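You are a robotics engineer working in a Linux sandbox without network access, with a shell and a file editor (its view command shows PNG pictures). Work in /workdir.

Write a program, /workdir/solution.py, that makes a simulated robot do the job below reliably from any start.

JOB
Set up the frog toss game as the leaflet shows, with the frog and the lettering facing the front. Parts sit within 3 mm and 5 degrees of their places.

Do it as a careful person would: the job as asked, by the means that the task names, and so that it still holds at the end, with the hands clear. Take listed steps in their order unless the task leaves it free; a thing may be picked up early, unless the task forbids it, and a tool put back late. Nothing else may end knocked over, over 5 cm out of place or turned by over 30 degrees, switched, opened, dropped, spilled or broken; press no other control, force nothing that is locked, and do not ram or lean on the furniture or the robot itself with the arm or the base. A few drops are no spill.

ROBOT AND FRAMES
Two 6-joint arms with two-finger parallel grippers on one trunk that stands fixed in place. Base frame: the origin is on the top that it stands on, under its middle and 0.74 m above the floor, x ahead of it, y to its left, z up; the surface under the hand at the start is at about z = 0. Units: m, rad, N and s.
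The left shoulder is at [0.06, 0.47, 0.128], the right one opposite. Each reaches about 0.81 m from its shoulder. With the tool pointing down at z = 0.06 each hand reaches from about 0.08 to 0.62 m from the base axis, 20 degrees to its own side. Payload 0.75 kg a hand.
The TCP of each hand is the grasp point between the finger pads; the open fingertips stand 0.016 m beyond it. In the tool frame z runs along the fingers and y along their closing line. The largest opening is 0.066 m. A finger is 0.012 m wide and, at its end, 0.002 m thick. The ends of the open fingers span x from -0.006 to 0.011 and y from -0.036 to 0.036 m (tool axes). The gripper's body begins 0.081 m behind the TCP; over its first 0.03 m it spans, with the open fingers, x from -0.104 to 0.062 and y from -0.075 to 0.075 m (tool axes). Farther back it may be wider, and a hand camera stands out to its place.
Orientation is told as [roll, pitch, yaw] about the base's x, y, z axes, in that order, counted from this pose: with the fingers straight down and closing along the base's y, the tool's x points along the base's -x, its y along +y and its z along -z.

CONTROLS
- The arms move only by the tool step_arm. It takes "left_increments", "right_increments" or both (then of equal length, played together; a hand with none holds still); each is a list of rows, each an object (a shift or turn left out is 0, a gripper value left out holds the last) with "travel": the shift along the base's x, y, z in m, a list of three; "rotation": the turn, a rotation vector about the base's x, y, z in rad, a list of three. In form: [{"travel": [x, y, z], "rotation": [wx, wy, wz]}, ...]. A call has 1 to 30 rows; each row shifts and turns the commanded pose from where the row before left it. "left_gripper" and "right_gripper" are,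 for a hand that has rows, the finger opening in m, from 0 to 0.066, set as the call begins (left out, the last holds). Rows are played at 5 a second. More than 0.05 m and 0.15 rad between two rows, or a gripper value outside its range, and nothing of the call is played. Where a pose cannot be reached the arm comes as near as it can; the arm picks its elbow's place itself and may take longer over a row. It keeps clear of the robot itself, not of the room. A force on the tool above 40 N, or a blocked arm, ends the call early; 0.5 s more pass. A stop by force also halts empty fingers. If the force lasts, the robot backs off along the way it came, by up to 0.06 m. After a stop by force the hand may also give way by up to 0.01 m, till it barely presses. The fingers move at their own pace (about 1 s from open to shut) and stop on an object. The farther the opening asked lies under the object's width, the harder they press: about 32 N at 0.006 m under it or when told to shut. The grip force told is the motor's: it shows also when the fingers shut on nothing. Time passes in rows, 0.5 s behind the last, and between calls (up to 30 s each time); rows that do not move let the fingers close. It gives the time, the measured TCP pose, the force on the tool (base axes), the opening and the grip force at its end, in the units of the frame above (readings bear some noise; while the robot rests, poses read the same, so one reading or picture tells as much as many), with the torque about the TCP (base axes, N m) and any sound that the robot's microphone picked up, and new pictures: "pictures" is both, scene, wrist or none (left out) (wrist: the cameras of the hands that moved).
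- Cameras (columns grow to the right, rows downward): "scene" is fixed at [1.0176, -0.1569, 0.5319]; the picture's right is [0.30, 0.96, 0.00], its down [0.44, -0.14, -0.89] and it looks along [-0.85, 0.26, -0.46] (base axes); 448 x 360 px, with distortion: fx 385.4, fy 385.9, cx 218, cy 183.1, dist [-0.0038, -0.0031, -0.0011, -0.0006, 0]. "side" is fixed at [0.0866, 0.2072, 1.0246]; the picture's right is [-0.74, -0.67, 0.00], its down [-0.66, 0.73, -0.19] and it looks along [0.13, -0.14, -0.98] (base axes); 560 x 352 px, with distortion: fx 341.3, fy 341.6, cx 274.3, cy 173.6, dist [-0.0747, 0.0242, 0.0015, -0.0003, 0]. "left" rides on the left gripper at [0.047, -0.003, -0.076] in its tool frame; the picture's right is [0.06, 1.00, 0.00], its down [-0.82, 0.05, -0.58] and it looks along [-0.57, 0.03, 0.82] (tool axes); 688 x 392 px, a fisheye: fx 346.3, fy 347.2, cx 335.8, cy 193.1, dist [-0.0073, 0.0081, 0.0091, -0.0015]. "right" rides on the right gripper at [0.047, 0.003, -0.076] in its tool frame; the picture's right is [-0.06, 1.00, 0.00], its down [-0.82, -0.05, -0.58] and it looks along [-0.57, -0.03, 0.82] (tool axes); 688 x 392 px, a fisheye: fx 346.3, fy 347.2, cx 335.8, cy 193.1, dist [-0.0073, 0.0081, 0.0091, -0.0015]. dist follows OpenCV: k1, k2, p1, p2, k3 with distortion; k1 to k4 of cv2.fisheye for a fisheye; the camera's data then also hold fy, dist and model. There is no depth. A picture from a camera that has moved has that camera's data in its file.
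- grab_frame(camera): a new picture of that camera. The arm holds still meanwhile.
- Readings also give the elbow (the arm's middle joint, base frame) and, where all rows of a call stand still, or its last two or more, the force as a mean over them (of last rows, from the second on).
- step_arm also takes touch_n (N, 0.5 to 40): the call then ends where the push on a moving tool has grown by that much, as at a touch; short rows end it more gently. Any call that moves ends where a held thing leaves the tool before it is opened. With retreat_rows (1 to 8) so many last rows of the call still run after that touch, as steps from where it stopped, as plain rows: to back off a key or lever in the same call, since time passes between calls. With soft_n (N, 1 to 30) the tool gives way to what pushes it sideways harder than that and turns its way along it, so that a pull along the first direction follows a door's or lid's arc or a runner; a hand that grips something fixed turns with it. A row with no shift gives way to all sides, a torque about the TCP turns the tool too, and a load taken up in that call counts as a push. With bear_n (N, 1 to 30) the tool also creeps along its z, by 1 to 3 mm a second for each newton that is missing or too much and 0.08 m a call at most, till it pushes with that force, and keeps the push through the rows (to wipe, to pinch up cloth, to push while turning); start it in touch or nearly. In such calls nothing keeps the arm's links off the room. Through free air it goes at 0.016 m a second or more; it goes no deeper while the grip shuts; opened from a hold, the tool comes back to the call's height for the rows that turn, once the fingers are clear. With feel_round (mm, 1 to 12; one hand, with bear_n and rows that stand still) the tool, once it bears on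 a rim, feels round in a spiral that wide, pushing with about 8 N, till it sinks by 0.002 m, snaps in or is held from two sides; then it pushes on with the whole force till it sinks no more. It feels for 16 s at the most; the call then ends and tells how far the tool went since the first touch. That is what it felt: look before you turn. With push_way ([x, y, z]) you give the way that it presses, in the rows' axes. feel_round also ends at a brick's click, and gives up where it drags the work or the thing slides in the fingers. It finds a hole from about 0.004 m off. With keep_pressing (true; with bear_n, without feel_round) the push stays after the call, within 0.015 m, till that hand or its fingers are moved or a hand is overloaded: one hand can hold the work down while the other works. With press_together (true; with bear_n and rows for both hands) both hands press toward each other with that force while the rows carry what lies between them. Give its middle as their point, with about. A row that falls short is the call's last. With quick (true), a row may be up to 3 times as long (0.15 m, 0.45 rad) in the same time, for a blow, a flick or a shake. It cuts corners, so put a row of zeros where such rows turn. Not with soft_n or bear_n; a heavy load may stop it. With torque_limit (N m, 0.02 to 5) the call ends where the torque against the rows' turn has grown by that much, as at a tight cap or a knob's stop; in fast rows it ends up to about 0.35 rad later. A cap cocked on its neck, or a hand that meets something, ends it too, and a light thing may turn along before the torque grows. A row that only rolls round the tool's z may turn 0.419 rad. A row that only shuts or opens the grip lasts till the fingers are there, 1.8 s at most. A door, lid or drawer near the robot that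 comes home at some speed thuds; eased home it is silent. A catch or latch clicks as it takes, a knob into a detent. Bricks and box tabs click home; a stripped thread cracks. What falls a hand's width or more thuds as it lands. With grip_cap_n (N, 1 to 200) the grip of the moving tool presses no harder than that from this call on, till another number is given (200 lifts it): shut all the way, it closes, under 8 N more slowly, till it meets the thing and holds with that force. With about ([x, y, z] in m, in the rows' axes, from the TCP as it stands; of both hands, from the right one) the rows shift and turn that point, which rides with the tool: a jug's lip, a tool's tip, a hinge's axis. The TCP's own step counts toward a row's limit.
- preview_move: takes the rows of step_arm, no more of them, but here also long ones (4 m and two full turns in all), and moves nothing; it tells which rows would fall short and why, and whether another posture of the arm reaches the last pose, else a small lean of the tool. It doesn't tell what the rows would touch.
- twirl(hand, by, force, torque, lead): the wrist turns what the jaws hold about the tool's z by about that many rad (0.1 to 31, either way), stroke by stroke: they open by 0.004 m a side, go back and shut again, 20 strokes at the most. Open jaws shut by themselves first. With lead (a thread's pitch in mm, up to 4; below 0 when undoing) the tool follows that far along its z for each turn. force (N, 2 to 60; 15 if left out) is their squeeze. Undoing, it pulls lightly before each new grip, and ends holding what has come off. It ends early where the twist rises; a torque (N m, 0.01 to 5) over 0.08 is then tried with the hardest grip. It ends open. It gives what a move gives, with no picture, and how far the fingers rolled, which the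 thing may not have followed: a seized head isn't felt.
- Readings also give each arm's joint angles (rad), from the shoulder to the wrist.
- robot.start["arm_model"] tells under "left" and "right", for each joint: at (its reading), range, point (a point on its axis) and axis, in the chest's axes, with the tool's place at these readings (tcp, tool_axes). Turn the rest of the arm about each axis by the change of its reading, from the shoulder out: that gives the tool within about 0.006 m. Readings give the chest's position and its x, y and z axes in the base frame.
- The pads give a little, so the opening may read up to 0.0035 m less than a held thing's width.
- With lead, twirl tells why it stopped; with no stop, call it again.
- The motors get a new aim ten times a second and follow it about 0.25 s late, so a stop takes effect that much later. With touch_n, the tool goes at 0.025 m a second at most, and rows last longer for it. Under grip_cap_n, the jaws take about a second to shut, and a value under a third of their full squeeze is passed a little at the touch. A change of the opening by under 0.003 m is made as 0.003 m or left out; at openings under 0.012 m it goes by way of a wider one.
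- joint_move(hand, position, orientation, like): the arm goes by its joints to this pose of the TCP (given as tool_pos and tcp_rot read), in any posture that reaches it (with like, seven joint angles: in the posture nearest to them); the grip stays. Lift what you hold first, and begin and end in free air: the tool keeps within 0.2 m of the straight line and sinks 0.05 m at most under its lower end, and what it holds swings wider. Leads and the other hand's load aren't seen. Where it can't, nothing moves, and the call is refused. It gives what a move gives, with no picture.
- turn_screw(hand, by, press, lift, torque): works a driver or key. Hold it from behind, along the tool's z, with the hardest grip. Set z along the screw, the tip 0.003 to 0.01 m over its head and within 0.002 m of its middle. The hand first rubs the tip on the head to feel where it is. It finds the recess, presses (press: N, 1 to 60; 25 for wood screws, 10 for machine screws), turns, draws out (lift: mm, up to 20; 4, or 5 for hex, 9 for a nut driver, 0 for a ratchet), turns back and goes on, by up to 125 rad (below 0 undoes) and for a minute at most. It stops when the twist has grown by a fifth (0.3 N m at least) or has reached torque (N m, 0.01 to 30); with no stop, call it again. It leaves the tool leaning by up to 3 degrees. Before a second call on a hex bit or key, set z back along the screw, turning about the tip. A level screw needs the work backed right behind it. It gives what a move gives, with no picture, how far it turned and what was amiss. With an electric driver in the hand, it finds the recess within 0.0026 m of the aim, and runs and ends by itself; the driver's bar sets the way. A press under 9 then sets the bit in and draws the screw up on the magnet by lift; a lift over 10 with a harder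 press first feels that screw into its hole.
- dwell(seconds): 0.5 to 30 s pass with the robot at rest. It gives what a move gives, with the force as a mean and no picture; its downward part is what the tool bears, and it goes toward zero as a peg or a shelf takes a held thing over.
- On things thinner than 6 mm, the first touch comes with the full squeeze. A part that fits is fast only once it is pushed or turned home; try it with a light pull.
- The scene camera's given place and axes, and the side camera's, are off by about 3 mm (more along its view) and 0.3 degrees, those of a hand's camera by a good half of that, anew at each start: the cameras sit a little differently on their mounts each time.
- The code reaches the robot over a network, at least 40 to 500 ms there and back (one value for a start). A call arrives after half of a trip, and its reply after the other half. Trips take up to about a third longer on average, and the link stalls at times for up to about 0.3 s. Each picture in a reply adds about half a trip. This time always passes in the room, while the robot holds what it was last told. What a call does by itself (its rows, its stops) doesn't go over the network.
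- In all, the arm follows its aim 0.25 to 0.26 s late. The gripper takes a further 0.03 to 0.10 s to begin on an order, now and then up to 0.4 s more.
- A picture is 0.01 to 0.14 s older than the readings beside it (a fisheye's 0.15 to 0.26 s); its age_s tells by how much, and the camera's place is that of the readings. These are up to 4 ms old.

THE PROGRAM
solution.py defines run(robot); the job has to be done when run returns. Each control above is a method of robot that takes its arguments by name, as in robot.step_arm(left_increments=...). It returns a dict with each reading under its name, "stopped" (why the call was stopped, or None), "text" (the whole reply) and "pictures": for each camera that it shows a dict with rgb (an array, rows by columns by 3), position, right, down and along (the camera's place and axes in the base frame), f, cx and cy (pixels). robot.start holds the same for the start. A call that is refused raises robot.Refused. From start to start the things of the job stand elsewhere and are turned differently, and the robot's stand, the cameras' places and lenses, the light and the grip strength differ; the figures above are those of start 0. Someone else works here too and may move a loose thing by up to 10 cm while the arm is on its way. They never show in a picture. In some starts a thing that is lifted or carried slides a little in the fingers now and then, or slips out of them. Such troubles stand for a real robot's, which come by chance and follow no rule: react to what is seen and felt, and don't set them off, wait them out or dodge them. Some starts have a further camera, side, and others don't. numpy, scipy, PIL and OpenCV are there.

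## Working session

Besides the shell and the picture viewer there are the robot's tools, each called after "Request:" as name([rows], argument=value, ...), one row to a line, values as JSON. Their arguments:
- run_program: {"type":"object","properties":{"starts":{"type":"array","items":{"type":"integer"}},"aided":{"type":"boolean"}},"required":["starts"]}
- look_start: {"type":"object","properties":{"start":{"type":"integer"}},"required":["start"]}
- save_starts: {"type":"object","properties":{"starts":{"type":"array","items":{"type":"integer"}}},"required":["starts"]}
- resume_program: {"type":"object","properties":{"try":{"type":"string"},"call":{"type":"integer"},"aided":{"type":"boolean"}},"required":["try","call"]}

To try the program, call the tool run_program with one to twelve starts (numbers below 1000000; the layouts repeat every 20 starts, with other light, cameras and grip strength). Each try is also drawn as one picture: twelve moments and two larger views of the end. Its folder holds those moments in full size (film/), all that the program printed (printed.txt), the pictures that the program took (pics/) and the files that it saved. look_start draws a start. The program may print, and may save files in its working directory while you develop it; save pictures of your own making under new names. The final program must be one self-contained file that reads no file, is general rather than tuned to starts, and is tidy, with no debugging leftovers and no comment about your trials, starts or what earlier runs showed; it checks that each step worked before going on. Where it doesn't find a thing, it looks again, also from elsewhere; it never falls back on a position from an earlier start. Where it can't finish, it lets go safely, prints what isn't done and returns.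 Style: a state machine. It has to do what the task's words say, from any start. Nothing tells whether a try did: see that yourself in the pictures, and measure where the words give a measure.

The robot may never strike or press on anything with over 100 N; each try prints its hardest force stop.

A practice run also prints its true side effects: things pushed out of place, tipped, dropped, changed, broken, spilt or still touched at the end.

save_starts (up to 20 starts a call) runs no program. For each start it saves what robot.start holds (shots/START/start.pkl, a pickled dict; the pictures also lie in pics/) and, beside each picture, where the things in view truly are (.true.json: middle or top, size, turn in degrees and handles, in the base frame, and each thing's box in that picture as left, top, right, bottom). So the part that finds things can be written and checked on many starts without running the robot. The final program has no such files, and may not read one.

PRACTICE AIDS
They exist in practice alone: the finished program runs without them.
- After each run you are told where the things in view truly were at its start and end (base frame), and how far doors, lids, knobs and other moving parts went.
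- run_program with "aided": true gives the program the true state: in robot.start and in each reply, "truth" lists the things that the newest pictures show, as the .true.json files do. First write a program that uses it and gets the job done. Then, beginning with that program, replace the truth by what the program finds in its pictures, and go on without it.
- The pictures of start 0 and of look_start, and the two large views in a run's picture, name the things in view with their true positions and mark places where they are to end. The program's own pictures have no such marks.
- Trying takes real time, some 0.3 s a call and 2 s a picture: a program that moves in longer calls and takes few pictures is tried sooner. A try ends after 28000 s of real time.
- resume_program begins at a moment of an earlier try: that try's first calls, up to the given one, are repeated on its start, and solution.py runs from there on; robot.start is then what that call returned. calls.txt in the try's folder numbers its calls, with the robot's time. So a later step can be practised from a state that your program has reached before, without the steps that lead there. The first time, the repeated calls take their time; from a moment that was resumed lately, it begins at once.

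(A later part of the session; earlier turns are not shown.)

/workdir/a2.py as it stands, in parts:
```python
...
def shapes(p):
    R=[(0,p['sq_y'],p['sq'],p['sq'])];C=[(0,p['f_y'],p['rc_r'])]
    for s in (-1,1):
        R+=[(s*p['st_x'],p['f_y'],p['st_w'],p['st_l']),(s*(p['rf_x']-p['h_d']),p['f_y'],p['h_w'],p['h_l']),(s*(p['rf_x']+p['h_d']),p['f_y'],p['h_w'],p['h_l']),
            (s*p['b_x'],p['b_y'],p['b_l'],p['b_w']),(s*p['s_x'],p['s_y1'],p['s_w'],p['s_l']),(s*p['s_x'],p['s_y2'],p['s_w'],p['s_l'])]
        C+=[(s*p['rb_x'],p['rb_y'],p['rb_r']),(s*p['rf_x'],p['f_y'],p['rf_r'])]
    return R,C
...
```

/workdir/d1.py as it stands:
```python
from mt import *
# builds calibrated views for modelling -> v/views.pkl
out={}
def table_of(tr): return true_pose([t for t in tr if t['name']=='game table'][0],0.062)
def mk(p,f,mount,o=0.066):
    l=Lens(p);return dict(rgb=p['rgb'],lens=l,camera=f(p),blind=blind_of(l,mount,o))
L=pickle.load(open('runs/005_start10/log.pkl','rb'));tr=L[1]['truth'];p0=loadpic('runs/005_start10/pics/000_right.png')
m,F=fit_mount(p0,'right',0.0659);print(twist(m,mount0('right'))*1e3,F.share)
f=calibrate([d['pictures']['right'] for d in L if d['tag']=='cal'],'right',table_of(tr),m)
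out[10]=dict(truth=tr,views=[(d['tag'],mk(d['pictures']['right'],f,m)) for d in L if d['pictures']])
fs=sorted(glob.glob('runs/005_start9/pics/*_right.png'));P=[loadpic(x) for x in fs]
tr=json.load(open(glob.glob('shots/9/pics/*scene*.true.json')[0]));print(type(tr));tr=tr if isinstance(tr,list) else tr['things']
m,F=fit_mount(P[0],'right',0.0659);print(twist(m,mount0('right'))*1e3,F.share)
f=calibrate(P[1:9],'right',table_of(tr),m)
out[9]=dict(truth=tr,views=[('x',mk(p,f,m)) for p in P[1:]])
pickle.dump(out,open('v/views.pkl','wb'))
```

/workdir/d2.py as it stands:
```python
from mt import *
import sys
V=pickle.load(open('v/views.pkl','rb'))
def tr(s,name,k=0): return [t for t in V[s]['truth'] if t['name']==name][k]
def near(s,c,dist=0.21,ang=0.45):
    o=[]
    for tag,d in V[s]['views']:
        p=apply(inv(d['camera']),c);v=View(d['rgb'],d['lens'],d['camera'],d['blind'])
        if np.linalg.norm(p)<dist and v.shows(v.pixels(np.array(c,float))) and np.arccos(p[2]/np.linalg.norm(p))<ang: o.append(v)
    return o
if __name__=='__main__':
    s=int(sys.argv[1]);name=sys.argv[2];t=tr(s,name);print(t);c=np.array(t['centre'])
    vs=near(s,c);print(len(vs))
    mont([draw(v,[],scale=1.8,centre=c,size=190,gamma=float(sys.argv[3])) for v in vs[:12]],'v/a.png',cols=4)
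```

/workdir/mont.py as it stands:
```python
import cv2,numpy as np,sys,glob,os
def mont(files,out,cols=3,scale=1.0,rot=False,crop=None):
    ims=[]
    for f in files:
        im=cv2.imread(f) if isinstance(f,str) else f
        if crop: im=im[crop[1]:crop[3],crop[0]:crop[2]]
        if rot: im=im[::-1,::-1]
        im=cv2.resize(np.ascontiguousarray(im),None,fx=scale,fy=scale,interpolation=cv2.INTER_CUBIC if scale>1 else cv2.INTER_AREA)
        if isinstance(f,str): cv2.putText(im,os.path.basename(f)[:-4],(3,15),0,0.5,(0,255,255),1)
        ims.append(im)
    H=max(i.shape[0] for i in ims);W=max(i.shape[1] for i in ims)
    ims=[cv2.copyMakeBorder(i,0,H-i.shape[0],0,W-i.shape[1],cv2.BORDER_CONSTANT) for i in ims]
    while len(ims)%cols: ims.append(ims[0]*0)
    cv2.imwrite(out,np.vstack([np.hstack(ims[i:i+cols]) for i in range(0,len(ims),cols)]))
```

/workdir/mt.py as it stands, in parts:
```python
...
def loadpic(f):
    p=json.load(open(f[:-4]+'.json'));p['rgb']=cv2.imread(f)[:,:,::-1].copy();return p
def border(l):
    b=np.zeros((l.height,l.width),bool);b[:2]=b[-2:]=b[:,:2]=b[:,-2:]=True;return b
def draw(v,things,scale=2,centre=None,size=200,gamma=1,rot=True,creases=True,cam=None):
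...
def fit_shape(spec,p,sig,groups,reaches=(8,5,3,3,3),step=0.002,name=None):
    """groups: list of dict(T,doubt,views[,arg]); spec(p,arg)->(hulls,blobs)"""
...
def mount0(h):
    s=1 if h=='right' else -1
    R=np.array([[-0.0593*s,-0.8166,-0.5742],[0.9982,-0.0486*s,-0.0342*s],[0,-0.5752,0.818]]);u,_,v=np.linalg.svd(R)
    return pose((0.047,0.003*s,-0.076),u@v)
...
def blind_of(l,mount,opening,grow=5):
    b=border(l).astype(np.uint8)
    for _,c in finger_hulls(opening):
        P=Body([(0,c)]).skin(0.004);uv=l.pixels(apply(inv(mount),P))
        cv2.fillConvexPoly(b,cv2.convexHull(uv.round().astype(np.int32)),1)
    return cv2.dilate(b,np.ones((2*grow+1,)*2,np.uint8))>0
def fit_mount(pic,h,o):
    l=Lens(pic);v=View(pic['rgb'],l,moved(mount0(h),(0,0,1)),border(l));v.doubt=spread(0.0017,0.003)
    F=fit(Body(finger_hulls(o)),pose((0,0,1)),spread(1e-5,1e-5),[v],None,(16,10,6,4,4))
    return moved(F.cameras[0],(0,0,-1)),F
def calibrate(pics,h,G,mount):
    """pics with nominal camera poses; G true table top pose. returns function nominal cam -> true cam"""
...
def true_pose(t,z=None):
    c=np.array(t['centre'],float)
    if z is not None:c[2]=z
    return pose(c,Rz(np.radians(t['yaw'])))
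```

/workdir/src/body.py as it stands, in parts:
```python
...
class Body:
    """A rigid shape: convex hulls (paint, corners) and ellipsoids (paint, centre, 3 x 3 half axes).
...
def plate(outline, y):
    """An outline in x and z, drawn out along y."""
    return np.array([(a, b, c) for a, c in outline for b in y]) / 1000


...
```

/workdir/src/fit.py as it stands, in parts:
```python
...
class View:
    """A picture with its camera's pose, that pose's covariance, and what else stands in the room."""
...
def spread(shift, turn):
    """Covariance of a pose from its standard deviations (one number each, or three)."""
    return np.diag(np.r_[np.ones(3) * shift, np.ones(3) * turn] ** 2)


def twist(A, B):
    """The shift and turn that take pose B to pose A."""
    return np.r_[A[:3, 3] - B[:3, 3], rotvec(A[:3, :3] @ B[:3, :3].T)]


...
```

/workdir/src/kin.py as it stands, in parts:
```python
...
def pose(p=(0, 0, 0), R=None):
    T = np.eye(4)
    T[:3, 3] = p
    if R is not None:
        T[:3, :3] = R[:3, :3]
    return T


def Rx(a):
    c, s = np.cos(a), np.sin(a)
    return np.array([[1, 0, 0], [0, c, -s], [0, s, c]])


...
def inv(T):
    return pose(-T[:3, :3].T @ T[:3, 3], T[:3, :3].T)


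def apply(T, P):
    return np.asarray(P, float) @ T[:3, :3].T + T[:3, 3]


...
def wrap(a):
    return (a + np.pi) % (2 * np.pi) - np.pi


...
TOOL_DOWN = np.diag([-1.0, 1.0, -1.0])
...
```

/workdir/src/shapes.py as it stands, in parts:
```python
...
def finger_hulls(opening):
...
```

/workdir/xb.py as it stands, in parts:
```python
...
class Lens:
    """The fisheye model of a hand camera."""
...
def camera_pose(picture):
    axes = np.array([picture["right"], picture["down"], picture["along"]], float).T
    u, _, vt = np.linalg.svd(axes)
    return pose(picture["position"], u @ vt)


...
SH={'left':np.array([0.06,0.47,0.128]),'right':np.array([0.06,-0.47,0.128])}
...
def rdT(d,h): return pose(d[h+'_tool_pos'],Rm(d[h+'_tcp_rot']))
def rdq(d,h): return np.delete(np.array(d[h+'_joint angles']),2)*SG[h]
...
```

View /workdir/v/a.png

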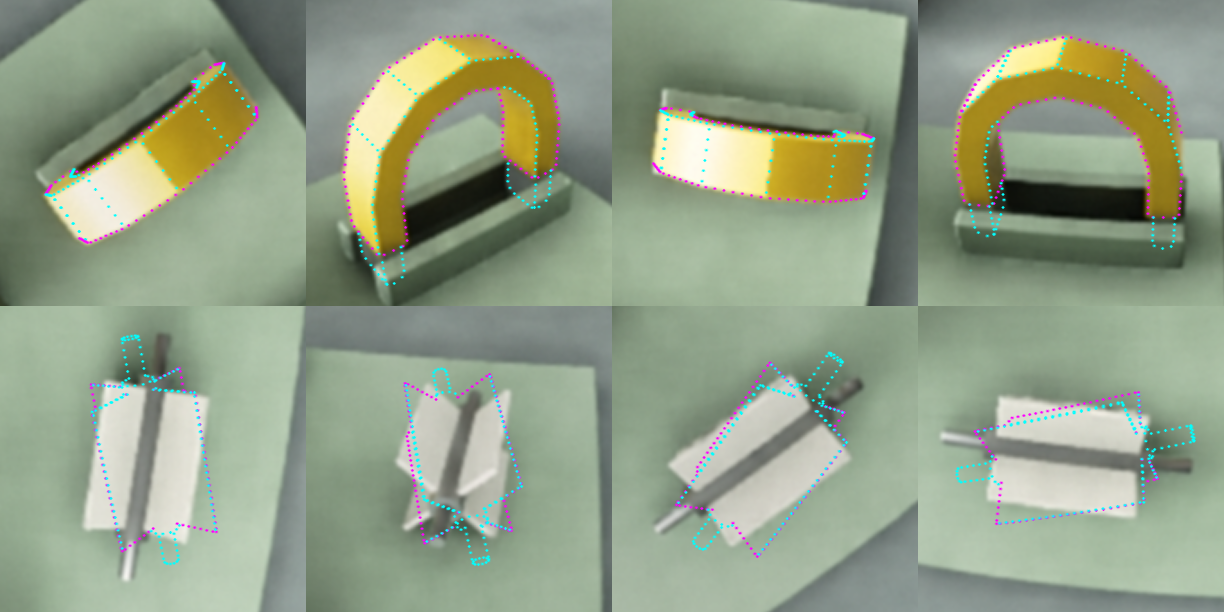

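```bash
cd /workdir
cat > d3.py <<'EOF'
from mt import *
V=pickle.load(open('v/views.pkl','rb'))
def table_of(tr): return true_pose([t for t in tr if t['name']=='game table'][0],0.062)
L=pickle.load(open('runs/007_start0/log.pkl','rb'));tr=L[1]['truth'];f={};m={}
for h in('left','right'):
    m[h],F=fit_mount(loadpic(f'runs/007_start0/pics/000_{h}.png'),h,0.0659);print(twist(m[h],mount0(h))*1e3,F.share)
    f[h]=calibrate([d['pictures'][h] for d in L if d['tag']=='cal' and d['hand']==h],h,table_of(tr),m[h])
def tool(d,h):
    T=rdT(d,h)@mount0(h);return f[h](dict(position=T[:3,3],right=T[:3,0],down=T[:3,1],along=T[:3,2]))@inv(m[h])
views=[]
for d in L:
    for h,p in d['pictures'].items():
        l=Lens(p);views.append((d['tag'],dict(rgb=p['rgb'],lens=l,camera=f[h](p),blind=blind_of(l,m[h],d[h+'_opening']),left=tool(d,'left'),right=tool(d,'right'),lo=d['left_opening'],truth=d.get('truth'),q={k:rdq(d,k) for k in SH})))
V[0]=dict(truth=tr,views=views);pickle.dump(V,open('v/views.pkl','wb'))
ims=[draw(View(d['rgb'],d['lens'],d['camera'],d['blind']),[],scale=1) for t,d in views if t in('side wall','back wall')]
mont([ims[k] for k in (0,1,4,6,7,10)],'v/a.png',cols=2)
print([ (t,[ (x['centre'],x['yaw'],x['tilt']) for x in d['truth'] if x['name']==t]) for t,d in views if t in('side wall','back wall')][::3])
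EOF
python d3.py
```

```text
[ 1.08  0.74 -1.45 -2.18  0.23 -2.29] 0.84
left [  1.2  -2.7   7.2  31.1  33.2 -19.4   0.1   0.6  -1.1  -2.    0.6   0.4  -4.2   0.1  12.3] rms 0.61
[-0.661   1.1727  0.2276 -1.335  -2.0518  2.6457] 0.9054054054054054
right [ 32.6  10.3 -12.9 -81.6  -9.3 -12.1   0.6   0.4  -0.3  -2.9   0.3  -0.1   2.5  -2.4   6.2] rms 0.57
[('side wall', [([0.316, 0.365, 0.062], 0.0, 0), ([0.275, 0.152, 0.139], 0.0, 2)]), ('side wall', [([0.316, 0.365, 0.062], 0.0, 0), ([0.275, 0.152, 0.139], 0.0, 3)]), ('back wall', [([0.288, 0.153, 0.154], 1.0, 4)]), ('back wall', [([0.288, 0.153, 0.155], 1.0, 4)])]
```

View /workdir/v/a.png

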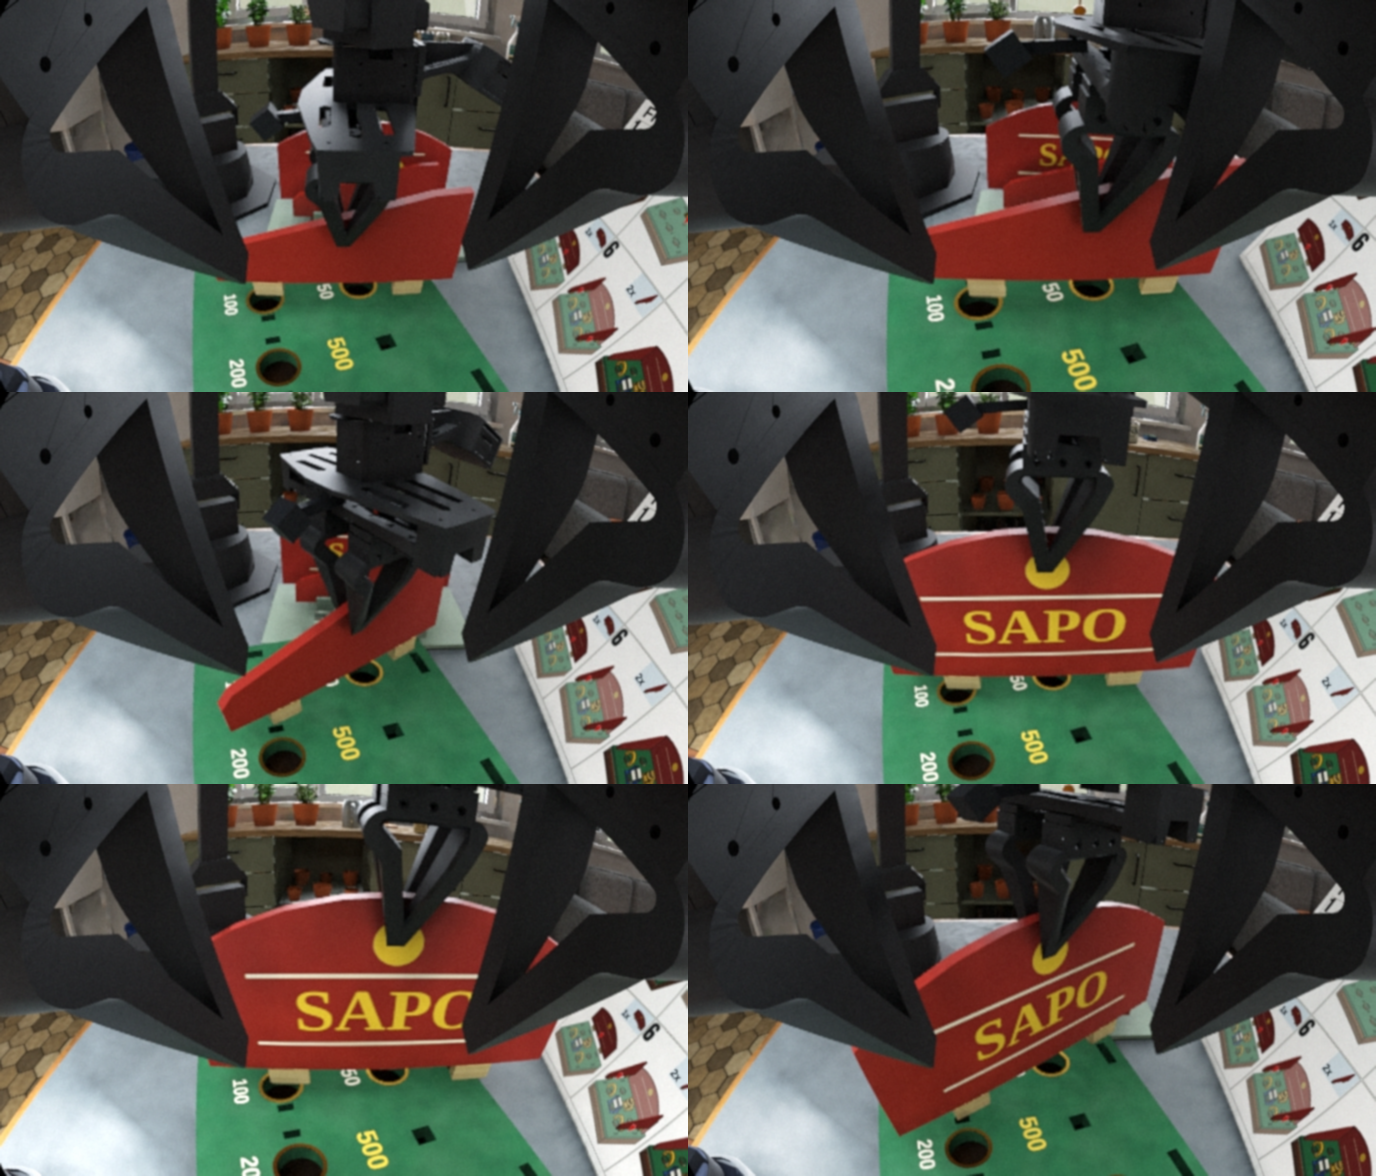

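```bash
cd /workdir && cat > m_wall.py <<'EOF'
from d2 import *
def mkv(d):
    v=View(d['rgb'],d['lens'],d['camera'],d['blind']);v.doubt=spread(0.001,0.003)
    v.room={'f':(Body(finger_hulls(d['lo'])),d['left']),'r':(Body(finger_hulls(0.066)),d['right'])};return v
PS=dict(x0=-106,x1=98,h0=40,h1=92,xk=90,t=4.5,gx=60,gw=25,gl=9,gd=14,gt=1,ga=3)
def side(p,arg=None):
    return [(RED,plate([(p['x0'],0),(p['x1'],0),(p['x1'],p['h1']),(p['xk'],p['h1']+.01),(p['x0'],p['h0'])],(-p['t'],p['t'])))]+[(YELLOW,peg(s*p['gx'],0,p['gw'],p['gl'],p['gd'],p['gt'],p['ga'])) for s in(-1,1)],()
PB=dict(w=131,h0=133,h1=131,h2=125,h3=114,h4=98,t=4.5,gx=70,gw=30,gl=9,gd=14,gt=1,ga=3)
def back(p,arg=None):
    return [(RED,plate([(-p['w'],0),(p['w'],0)]+[(k*p['w']/4,p['h%d'%abs(k)]) for k in range(-4,5)],(-p['t'],p['t'])))]+[(YELLOW,peg(s*p['gx'],0,p['gw'],p['gl'],p['gd'],p['gt'],p['ga'])) for s in(-1,1)],()
ims=[]
for name,spec,P,dz in (('side wall',side,PS,.039),('back wall',back,PB,.0595)):
    G=[]
    for tag,d in V[0]['views']:
        if tag!=name: continue
        t=[x for x in d['truth'] if x['name']==name and x['centre'][2]>.1][0]
        R=d['left'][:3,:3]@TOOL_DOWN
        G.append(dict(T=pose(t['centre'],R)@pose((0.004*(name=='side wall'),0,-dz)),doubt=spread(0.003,.02),views=[mkv(d)]))
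    p=fit_shape(spec,P,{'*':3,'t':0,'gx':0.01,'h1':1 if name=='side wall' else 3,'gl':.3},G,(14,12,10,8,6,5,4,3,3,3,3),step=0.003)
    b=G[0]['body'];print(b.corners.min(0)*1e3,b.corners.max(0)*1e3)
    ims+=[draw(g['views'][0],[(g['body'],g['T'])],scale=1.6,cam=g['fit'].cameras[0])[100:560,250:950] for g in (G[0],G[2],G[5])]
mont(ims,'v/a.png',cols=2)
EOF
python m_wall.py
```

```text
share [0.87 0.82 0.82 0.82 0.82 0.81] 0.83
x0=-104.56, x1=97.86, h0=33.97, h1=89.68?, xk=95.52?, gx=60.00?, gw=24.75, gl=9.16?, gd=16.91, gt=-0.06, ga=3.00?
[-104.6    -4.67  -16.95] [97.81  4.67 89.83]
share [0.79 0.86 0.88 0.74 0.86 0.91] 0.84
w=130.83, h0=126.00, h1=123.48, h2=117.33, h3=109.21, h4=91.70, gx=70.00?, gw=29.99, gl=9.19?, gd=16.81, gt=-0.09, ga=3.00?
[-130.9    -4.82  -16.67] [130.9    4.82 126.19]
```

View /workdir/v/a.png

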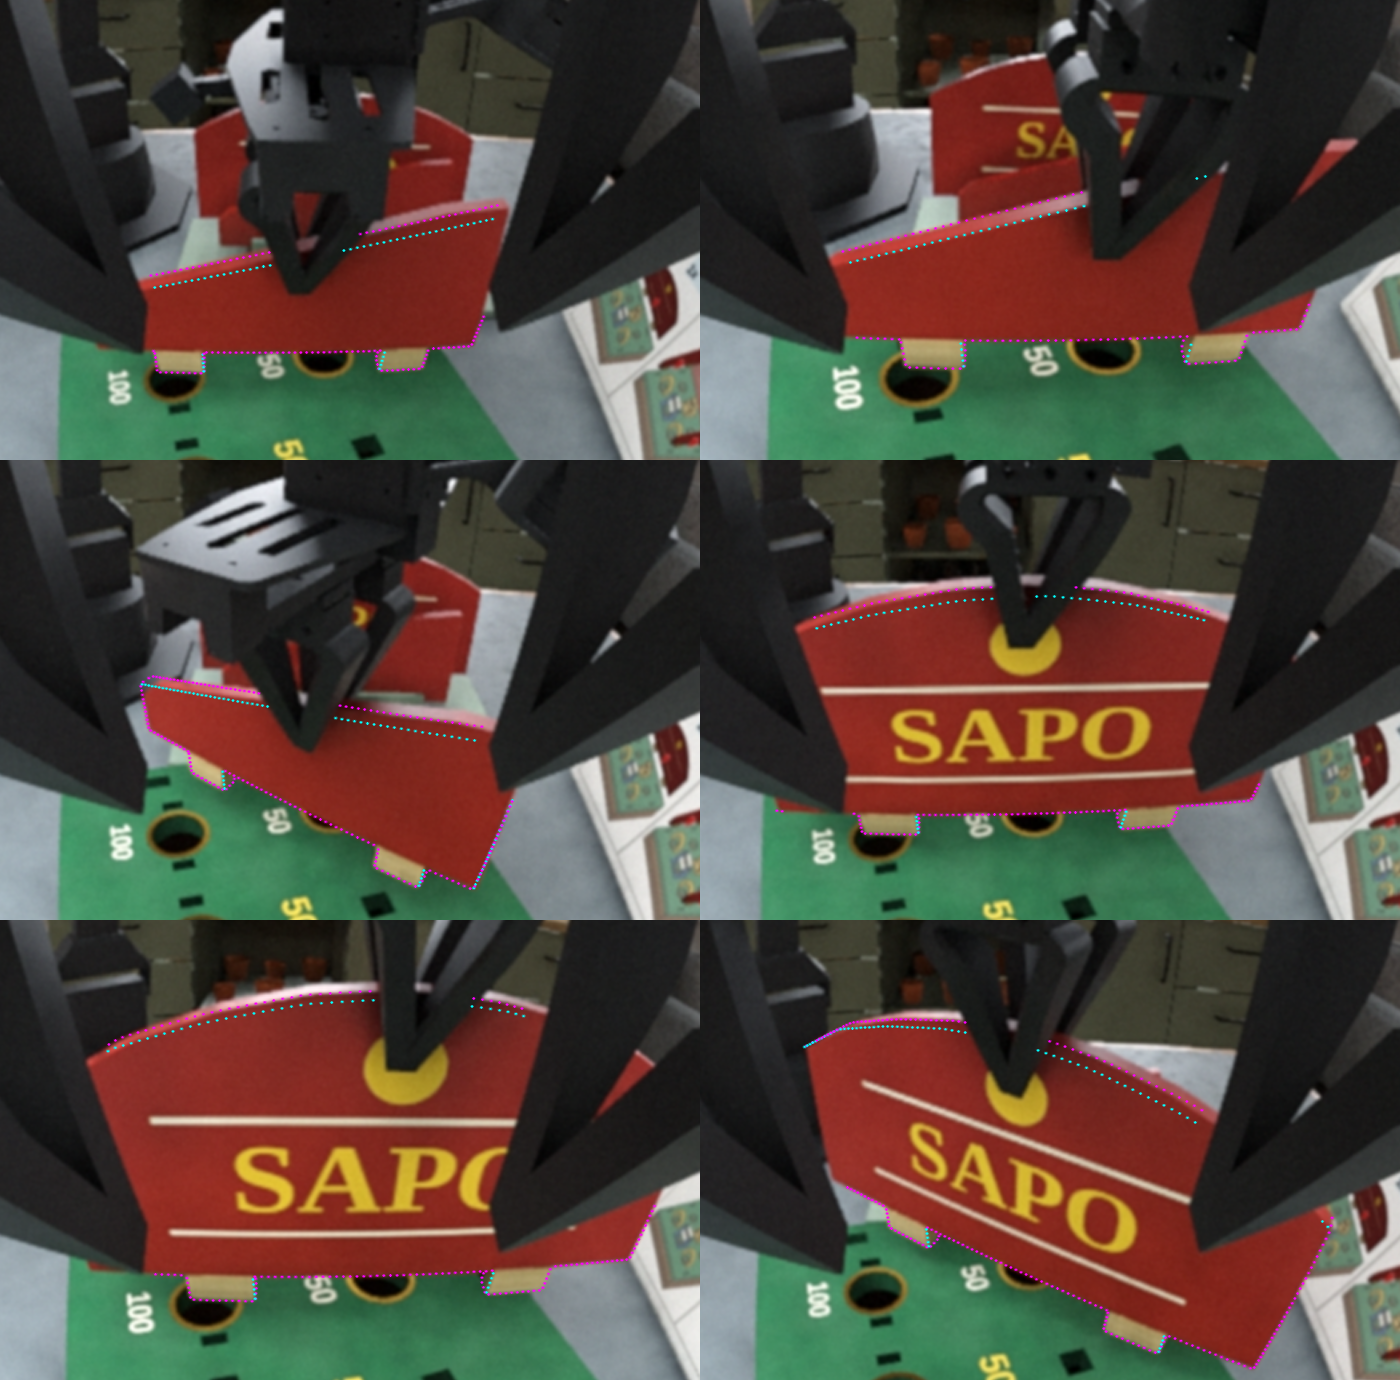

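```bash
cd /workdir && cat > d4.py <<'EOF'
from d2 import *
def alltruth(s):
    o={}
    for f in glob.glob(f'shots/{s}/pics/*.true.json'):
        for t in json.load(open(f))['things']: o[(t['name'],tuple(t['centre']))]=t
    return list(o.values())
if __name__=='__main__':
  for s in range(20):
    T=alltruth(s);g=lambda n:[t for t in T if t['name']==n]
    out=f'{s:2d}'
    for b,ns in (('target board',('hoop','brass frog','mill stand','mill wheel')),('wall board',('side wall','back wall'))):
        if not g(b): continue
        B=inv(true_pose(g(b)[0],0));out+=' |%d'%g(b)[0]['yaw']
        for n in ns:
            for t in g(n): out+=' %s(%d,%d,%d;%d)'%(n.split()[-1][:2],*(apply(B,t['centre'])*1e3).round(),np.degrees(wrap(np.radians(t['yaw']-g(b)[0]['yaw']))))
    print(out)
  ims=[]
  for s,k in ((10,9),(10,38),(10,30),(10,44)):
    d=V[s]['views'][k][1];ims.append(draw(View(d['rgb'],d['lens'],d['camera'],d['blind']),[],scale=1,gamma=.8))
  for t,d in V[0]['views']:
    if t=='wallheld' and len(ims)<6 and d['left'][2,3]>.2 : ims.append(draw(View(d['rgb'],d['lens'],d['camera'],d['blind']),[],scale=1,gamma=.8))
  mont(ims,'v/a.png',cols=2)
EOF
python d4.py
```

```text
 0 |-98 ho(43,90,38;0) ho(43,5,38;0) fr(-50,189,24;-171) st(-72,-14,37;-152) wh(0,-90,23;-47) |-90 wa(0,-3,62;90) wa(50,-3,62;90) wa(-50,0,83;90)
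 1 |-89 ho(43,90,38;0) ho(42,5,38;0) fr(-107,163,21;-59) st(-99,-77,34;0) wh(0,-90,23;-147) |-93 wa(0,-3,62;90) wa(49,-3,62;90) wa(-50,0,83;90)
 2 |-80 ho(43,90,38;0) ho(43,5,38;0) fr(-135,143,22;78) st(-148,21,20;-118) wh(-1,-89,23;-147) |-87 wa(0,-3,62;90) wa(50,-3,62;90) wa(-50,0,83;90)
 3 |-95 ho(43,90,38;0) ho(43,5,38;0) fr(-95,88,36;-90) st(-42,-1,41;0) wh(1,-90,23;-108) |-96 wa(0,-3,62;90) wa(51,-3,62;90) wa(-50,0,83;90)
 4 |-89 ho(43,89,38;0) ho(43,4,38;0) fr(-30,180,21;-131) st(-125,25,20;-88) wh(0,-90,23;-153) |-90 wa(0,-3,62;90) wa(50,-3,62;90) wa(-50,0,83;90)
 5 |-94 ho(43,89,38;0) ho(43,5,38;0) fr(-130,131,21;-58) st(-42,0,41;0) wh(-1,-90,23;-104) |-85 wa(0,-3,62;90) wa(50,-2,62;90) wa(-50,0,83;90)
 6 |-86 ho(42,90,38;0) ho(42,5,38;0) fr(-43,87,47;0) st(-117,-71,34;6) wh(1,-90,23;-42) |-84 wa(0,-3,62;90) wa(50,-3,62;90) wa(-50,0,83;90)
 7 |-96 ho(44,90,38;0) ho(43,5,38;0) fr(-132,123,21;178) st(-67,-11,36;8) wh(0,-89,23;-135) |-78 wa(0,-3,62;90) wa(50,-4,62;90) wa(-49,-1,83;90)
 8 |-102 ho(42,90,38;0) ho(43,5,38;0) fr(-42,88,47;0) st(-119,-37,28;-111) wh(1,-90,23;-47) |-87 wa(0,-3,62;90) wa(50,-3,62;90) wa(-50,1,83;90)
 9 |-93 ho(43,89,38;0) ho(43,4,38;0) fr(-42,88,47;0) st(-42,0,41;0) wh(-1,-90,23;-44) |-91 wa(0,-3,62;90) wa(50,-3,62;90) wa(-50,0,83;90)
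10 |-88 ho(43,91,38;0) ho(43,5,38;0) fr(-96,133,36;-6) st(-129,-42,20;86) wh(1,-89,23;-152) |-92 wa(0,-3,62;90) wa(50,-3,62;90) wa(-50,-1,83;90)
11 |-92 ho(43,91,38;0) ho(44,6,38;0) fr(-24,182,24;168) st(-42,0,41;0) wh(1,-90,23;-104) |-95 wa(-1,-3,62;90) wa(49,-3,62;90) wa(-50,0,83;90)
12 |-91 ho(43,90,38;0) ho(43,5,38;0) fr(-136,129,21;-173) st(-135,-27,20;-80) wh(0,-90,23;-149) |-89 wa(0,-3,62;90) wa(50,-3,62;90) wa(-50,0,83;90)
13 |-96 ho(44,89,38;0) ho(43,4,38;0) fr(-41,88,47;0) st(-68,-15,40;-105) wh(-1,-91,23;-40) |-90 wa(0,-3,62;90) wa(50,-3,62;90) wa(-50,0,83;90)
14 |-90 ho(44,90,38;0) ho(43,5,38;0) fr(-99,124,36;150) st(-97,-61,34;11) wh(0,-90,23;-137) |-97 wa(0,-3,62;90) wa(51,-3,62;90) wa(-49,1,83;90)
15 |-99 ho(43,91,38;0) ho(43,6,38;0) fr(-55,194,21;-87) st(-42,1,41;0) wh(0,-89,23;-102) |-88 wa(0,-3,62;90) wa(50,-4,62;90) wa(-50,0,83;90)
16 |-92 ho(44,90,38;0) ho(43,4,38;0) fr(-152,57,21;-158) st(-65,-3,41;-11) wh(-1,-90,23;-49) |-90 wa(0,-3,62;90) wa(50,-3,62;90) wa(-50,0,83;90)
17 |-95 ho(43,90,38;0) ho(44,5,38;0) fr(-42,88,47;0) st(-42,0,41;0) wh(1,-90,23;-43) |-91 wa(0,-3,62;90) wa(50,-3,62;90) wa(-50,-1,83;90)
18 |-83 ho(42,91,38;0) ho(43,5,38;0) fr(-136,198,22;60) st(-116,-31,28;81) wh(0,-90,23;-131) |-89 wa(0,-3,62;90) wa(50,-3,62;90) wa(-50,0,83;90)
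19 |-88 ho(43,91,38;0) ho(43,5,38;0) fr(-42,89,47;0) st(-137,-21,20;86) wh(0,-90,23;-47) |-92 wa(0,-3,62;90) wa(50,-3,62;90) wa(-50,0,83;90)
```

View /workdir/v/a.png

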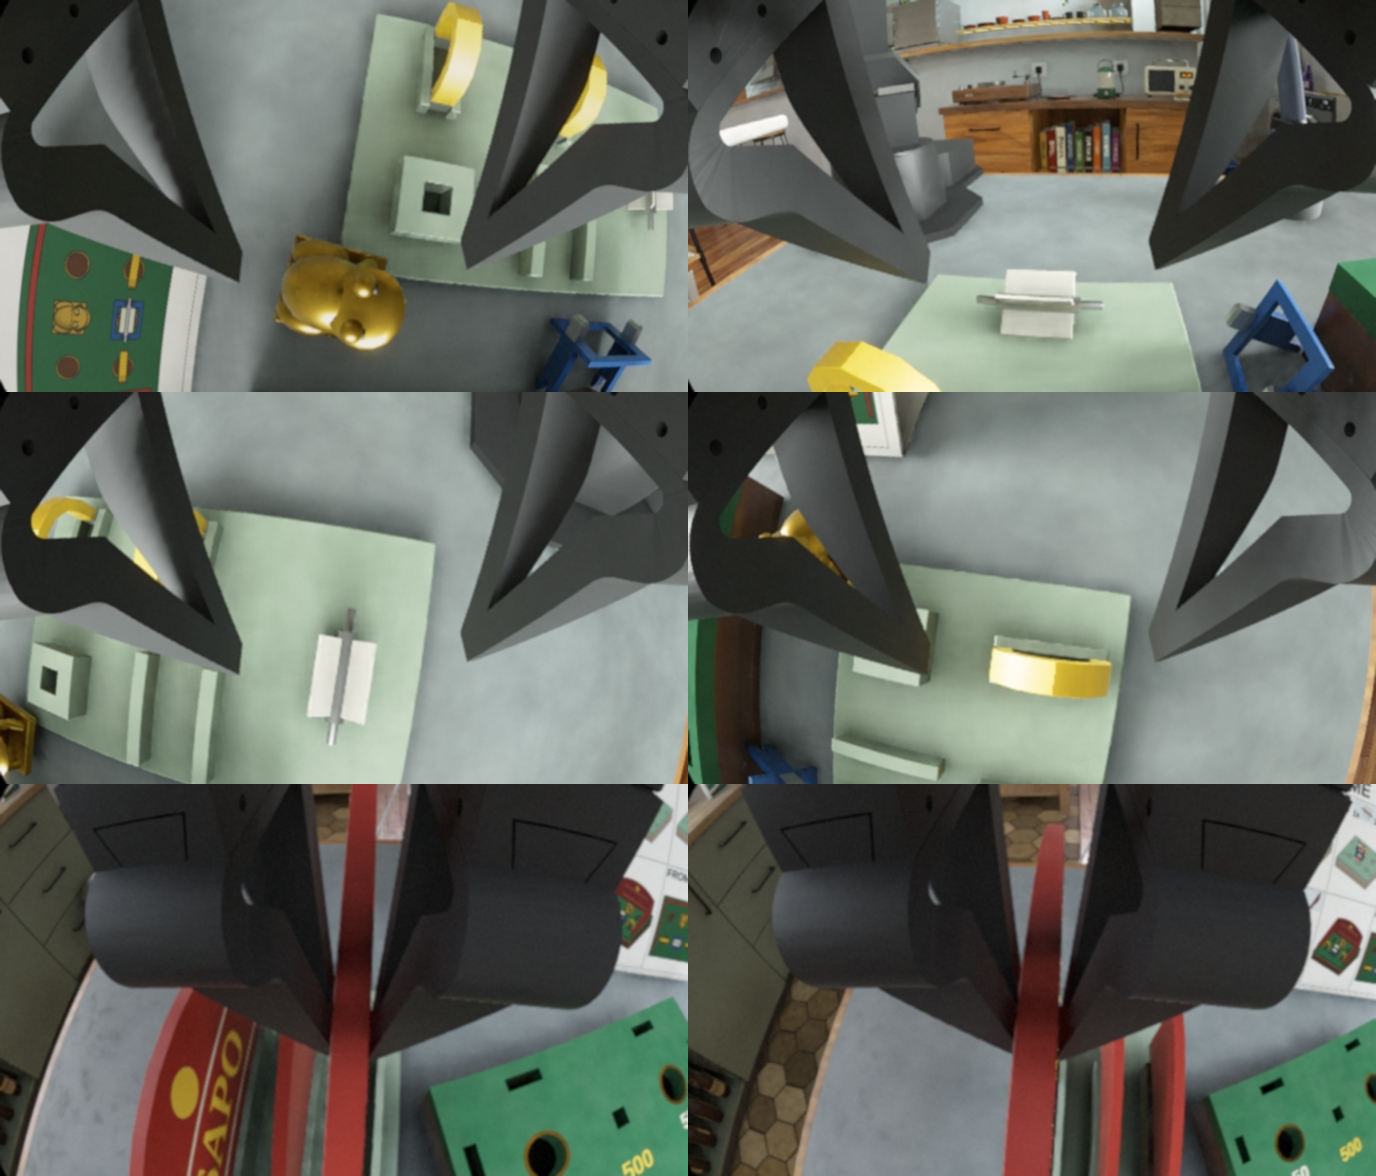

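```bash
cd /workdir && cat >> src/shapes.py <<'EOF'


def frog_body():
    """Origin under the middle of its plate; it faces -y."""
    hulls = [(YELLOW, box((-22.3, 22.3), (-23.4, 23.4), (0, 7.1))), (YELLOW, peg(0, 0, 14, 14, 18, 1, 3)),
             (PLAIN, rod((0, -13.9, 33), (0, -13.9, 45), 11.7, 10))]
    blobs = [egg(YELLOW, (0, 2.3, 24.5), (16.9, 24.2, 16.2), -0.745), egg(YELLOW, (0, -15.8, 33.3), (16.2, 16.3, 4.5), 0.08),
             egg(YELLOW, (0, -12.9, 44.1), (16.2, 16.3, 5.3), -0.44)]
    for s in (-1, 1):
        hulls.append((YELLOW, rod((14.2 * s, -8.5, 25), (16.2 * s, -17.5, 7), 4.2, 6)))
        blobs += [egg(YELLOW, (9 * s, -9.9, 49.6), (4.3, 4.3, 4.3)), egg(YELLOW, (14.4 * s, 8.9, 15.3), (8.3, 14.4, 8.3), -0.34)]
    return Body(hulls, blobs)


def stand_body():
    """Origin under the middle of its frame; the posts stand along x."""
    hulls = []
    for s in (-1, 1):
        hulls += [(BLUE, box((21 * s, 30.9 * s), (-25.9, 25.9), (0, 3.9))), (BLUE, box((-21, 21), (19.7 * s, 25.9 * s), (0, 3.9))),
                  (BLUE, box((25.1 * s, 30.9 * s), (-9, 9), (3.9, 33.5))), (PLAIN, peg(28 * s, 0, 6, 12, 14, 1, 3))]
        for t in (-1, 1):
            tine = [(3, 33.5), (3, 42.5), (5, 45.8), (9, 45.8), (9, 33.5)]
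            hulls.append((BLUE, np.array([(s * x, t * y, z) for x in (25.1, 30.9) for y, z in tine]) / 1000))
    return Body(hulls)


def wheel_body():
    """Origin in its middle; the axle lies along x."""
    paddles = [(WHITE, box((-20, 20), (-19, 19), (-1, 1)) @ Rx(a)) for a in (np.pi / 4, -np.pi / 4)]
    return Body(paddles + [(PLAIN, rod((-23, 0, 0), (23, 0, 0), 4.5, 12)), (PLAIN, rod((-36, 0, 0), (36, 0, 0), 2.4, 12))])


def hoop_body():
    """Origin midway between its feet, which stand along x."""
    hulls = [(YELLOW, plate([(r * np.cos(a), 15.9 + r * np.sin(a)) for r in (20.1, 28) for a in np.radians([k, k + 30])], (-7, 7)))
             for k in range(0, 180, 30)]
    for s in (-1, 1):
        hulls += [(YELLOW, box((20.1 * s, 28 * s), (-7, 7), (0, 15.9))), (PLAIN, peg(24.25 * s, 0, 5.5, 12, 14, 1, 3))]
    return Body(hulls)


def wall_body(top, tab, length):
    """Origin on the lower edge midway between the tabs; the lettering faces -y, a side wall's tall end +x."""
    outline = [(top[0][0], 0), (top[-1][0], 0)] + top
    return Body([(RED, plate(outline, (-4.5, 4.5)))] + [(YELLOW, peg(s * tab, 0, length, 9, 17, 0.01, 3)) for s in (-1, 1)], step=0.003)


FROG, STAND, WHEEL, HOOP = frog_body(), stand_body(), wheel_body(), hoop_body()
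SIDE = wall_body([(-105, 35), (99, 89)], 60, 25)
BACK = wall_body([(32.75 * k, 130 - 2.2 * k * k) for k in range(-4, 5)], 70, 30)
EOF
cat > m_board.py <<'EOF'
from d2 import *
P=dict(h=9,fx=-42.5,fy=92,fw=20,fl=20,fh=29,sx=-42.5,sl=33,s0=17,s1=25,sh=25,hx=42.5,hl=31,h0=6.5,h1=11.5,hh=21)
def spec(p,arg=None):
    H=[(MINT,box((-85,85),(-135,135),(0,p['h']))),(MINT,box((p['fx']-p['fw'],p['fx']+p['fw']),(p['fy']-p['fl'],p['fy']+p['fl']),(p['h'],p['fh'])))]
    for s in(-1,1):
        H+=[(MINT,box((p['sx']-p['sl'],p['sx']+p['sl']),(s*p['s0'],s*p['s1']),(p['h'],p['sh'])))]
        H+=[(MINT,box((p['hx']-p['hl'],p['hx']+p['hl']),(y+s*p['h0'],y+s*p['h1']),(p['h'],p['hh']))) for y in (5,90)]
    return H,()
t=tr(10,'target board');vs=[View(d['rgb'],d['lens'],d['camera'],d['blind']) for k,d in V[10]['views'] if k!='cal'][::2]
for v in vs:v.room={k:(HOOP,true_pose(tr(10,'hoop',k),0.023)) for k in(0,1)};v.doubt=spread(0.0007,0.003)
G=[dict(T=true_pose(t,0),doubt=spread(0.003,.01),views=vs)]
p=fit_shape(spec,P,{'*':3},G,(10,6,5,4,3,3,3,3,3,3),step=0.004)
g=G[0];print(g['T'][:3,3]*1e3)
ims=[draw(v,[(g['body'],g['T'])],scale=1,gamma=1,cam=c) for v,c in list(zip(g['views'],g['fit'].cameras))[1::6]]
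for tg,d in V[0]['views']:
    if tg=='wallview': ims.append(draw(View(d['rgb'],d['lens'],d['camera'],d['blind']),[],scale=1,gamma=.8))
mont(ims[:4]+[ims[4],ims[7]],'v/a.png',cols=2)
EOF
python m_board.py
```

```text
share [0.72] 0.72
h=9.37, fx=-42.44, fy=89.94, fw=19.90, fl=19.90, fh=29.77, sx=-42.44, sl=33.55, s0=17.17, s1=25.88, sh=25.48, hx=42.68, hl=29.62, h0=6.62, h1=12.45, hh=21.67
[ 313.23 -256.55    0.47]
```

View /workdir/v/a.png

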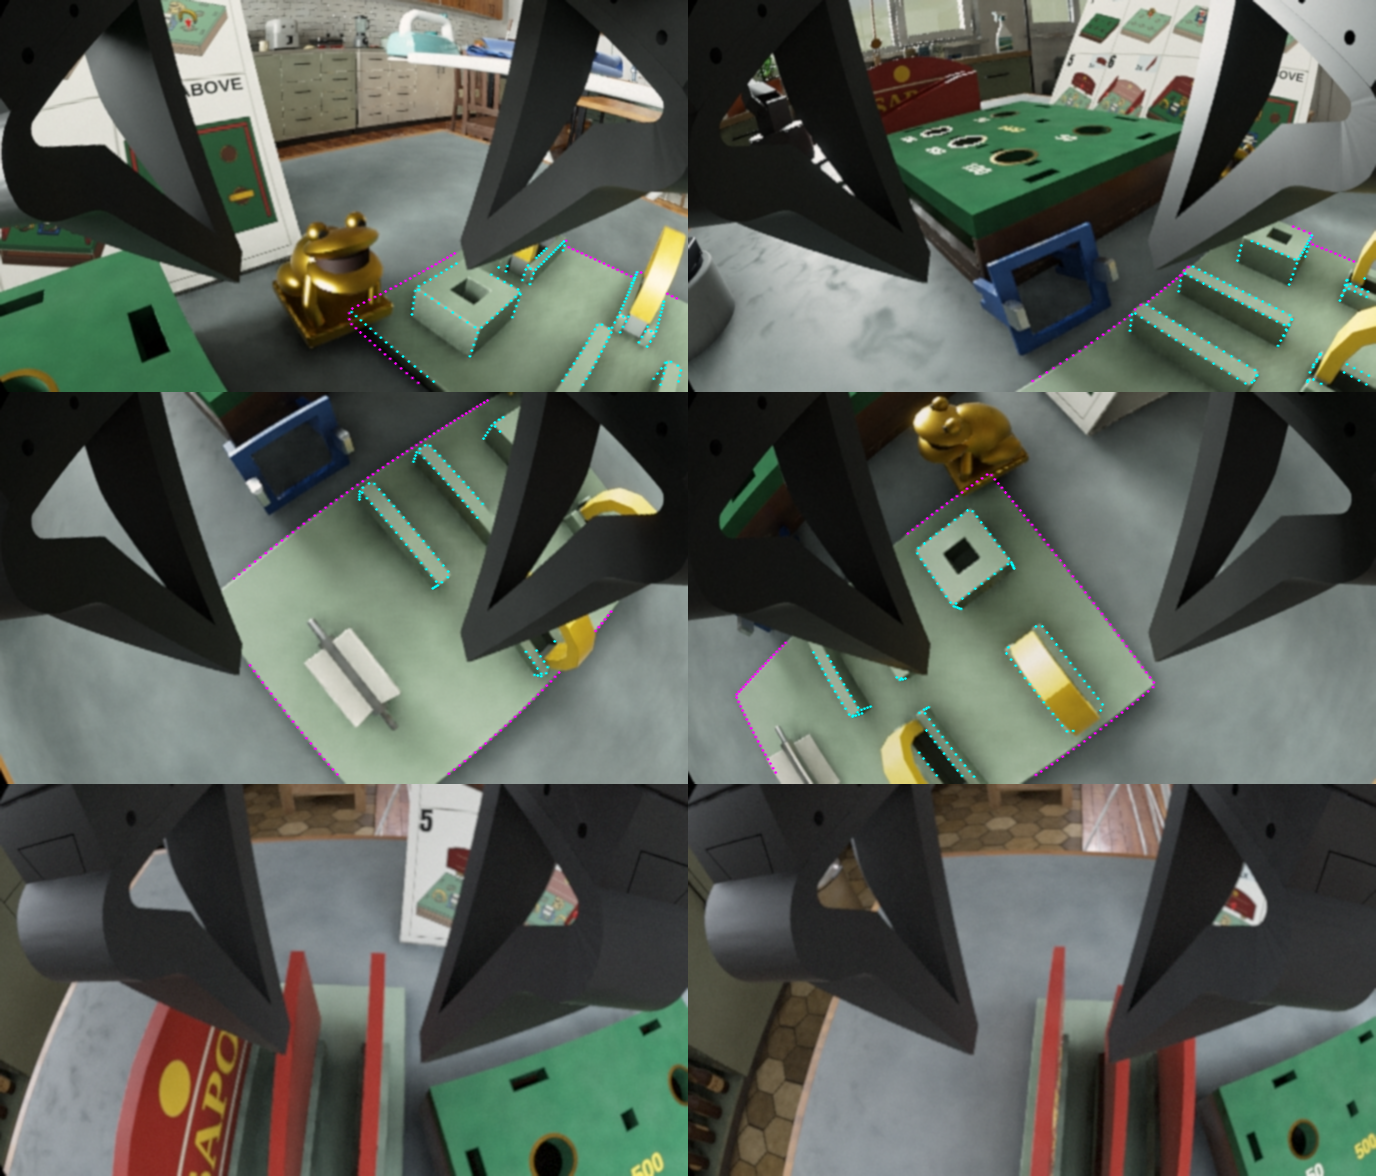

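```bash
cd /workdir && cat >> src/shapes.py <<'EOF'


def board_body():
    hulls = [box((-85, 85), (-135, 135), (0, 9)), box((-62.5, -22.5), (70, 110), (9, 29))]
    for s in (-1, 1):
        hulls.append(box((-76, -9), (17.3 * s, 25.7 * s), (9, 25)))
        hulls += [box((13, 72), (y + 6.7 * s, y + 12.4 * s), (9, 21)) for y in (5, 90)]
    return Body([(MINT, h) for h in hulls], step=0.005)


def rack_body():
    hulls = [box((-75, 75), (-145, 145), (0, 9))]
    hulls += [box((x + 5.5 * s, x + 11.5 * s), (-90, 90), (9, 41)) for x in (-50, 0, 50) for s in (-1, 1)]
    return Body([(MINT, h) for h in hulls], step=0.006)


BOARD, RACK = board_body(), rack_body()
PALM = [(DARK, h) for h in (
    box((-22, 22), (-52, 52), (-100, -70)), box((-38, 40), (-76, 76), (-106, -96)), box((-32, 32), (-32, 32), (-215, -96)),
    box((40, 62), (-12, 12), (-96, -74)), box((25, 50), (-6, 6), (-100, -88)),
    plate([(-104, -128), (-66, -95), (-50, -112), (-85, -146)], (-23, 23)), plate([(-30, -110), (-30, -135), (-85, -146), (-60, -115)], (-12, 12)))]
EOF
cat > d5.py <<'EOF'
from d2 import *
ims=[]
for tg,d in V[0]['views']:
    if tg=='grip' or (tg=='side wall' and len(ims)<6):
        v=View(d['rgb'],d['lens'],d['camera'],d['blind']);b=Body(finger_hulls(d['lo'])+PALM,step=0.004)
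        ims.append(draw(v,[(b,d['left'])],scale=1.3,gamma=.55)[:400,220:700])
mont(ims[:6],'v/a.png',cols=3)
t=tr(10,'frog game leaflet');T=true_pose(t,0)
L=pickle.load(open('runs/003_start0/log.pkl','rb'))
t=[x for x in V[0]['truth'] if 'leaf' in x['name']][0];T=true_pose(t,0)
b=Body([(WHITE,np.array([(x,y,z) for x in(-210,210) for y,z in((-96.5,0),(96.5,0),(60,265))])/1000)],step=.01)
p=pickle.load(open('shots/0/start.pkl','rb'))['pictures'];ims=[]
for h in('left','right'):
    l=Lens(p[h]);v=View(p[h]['rgb'],l,camera_pose(p[h]),border(l));ims.append(draw(v,[(b,T)],scale=1))
for f in ('001_right','002_left'):
    p=loadpic(f'runs/002_start0/pics/{f}.png');v=View(p['rgb'],l,camera_pose(p),border(l));ims.append(draw(v,[(b,T)],scale=1))
mont(ims,'v/b.png',cols=2)
EOF
python d5.py
```

```text
(no output)
```

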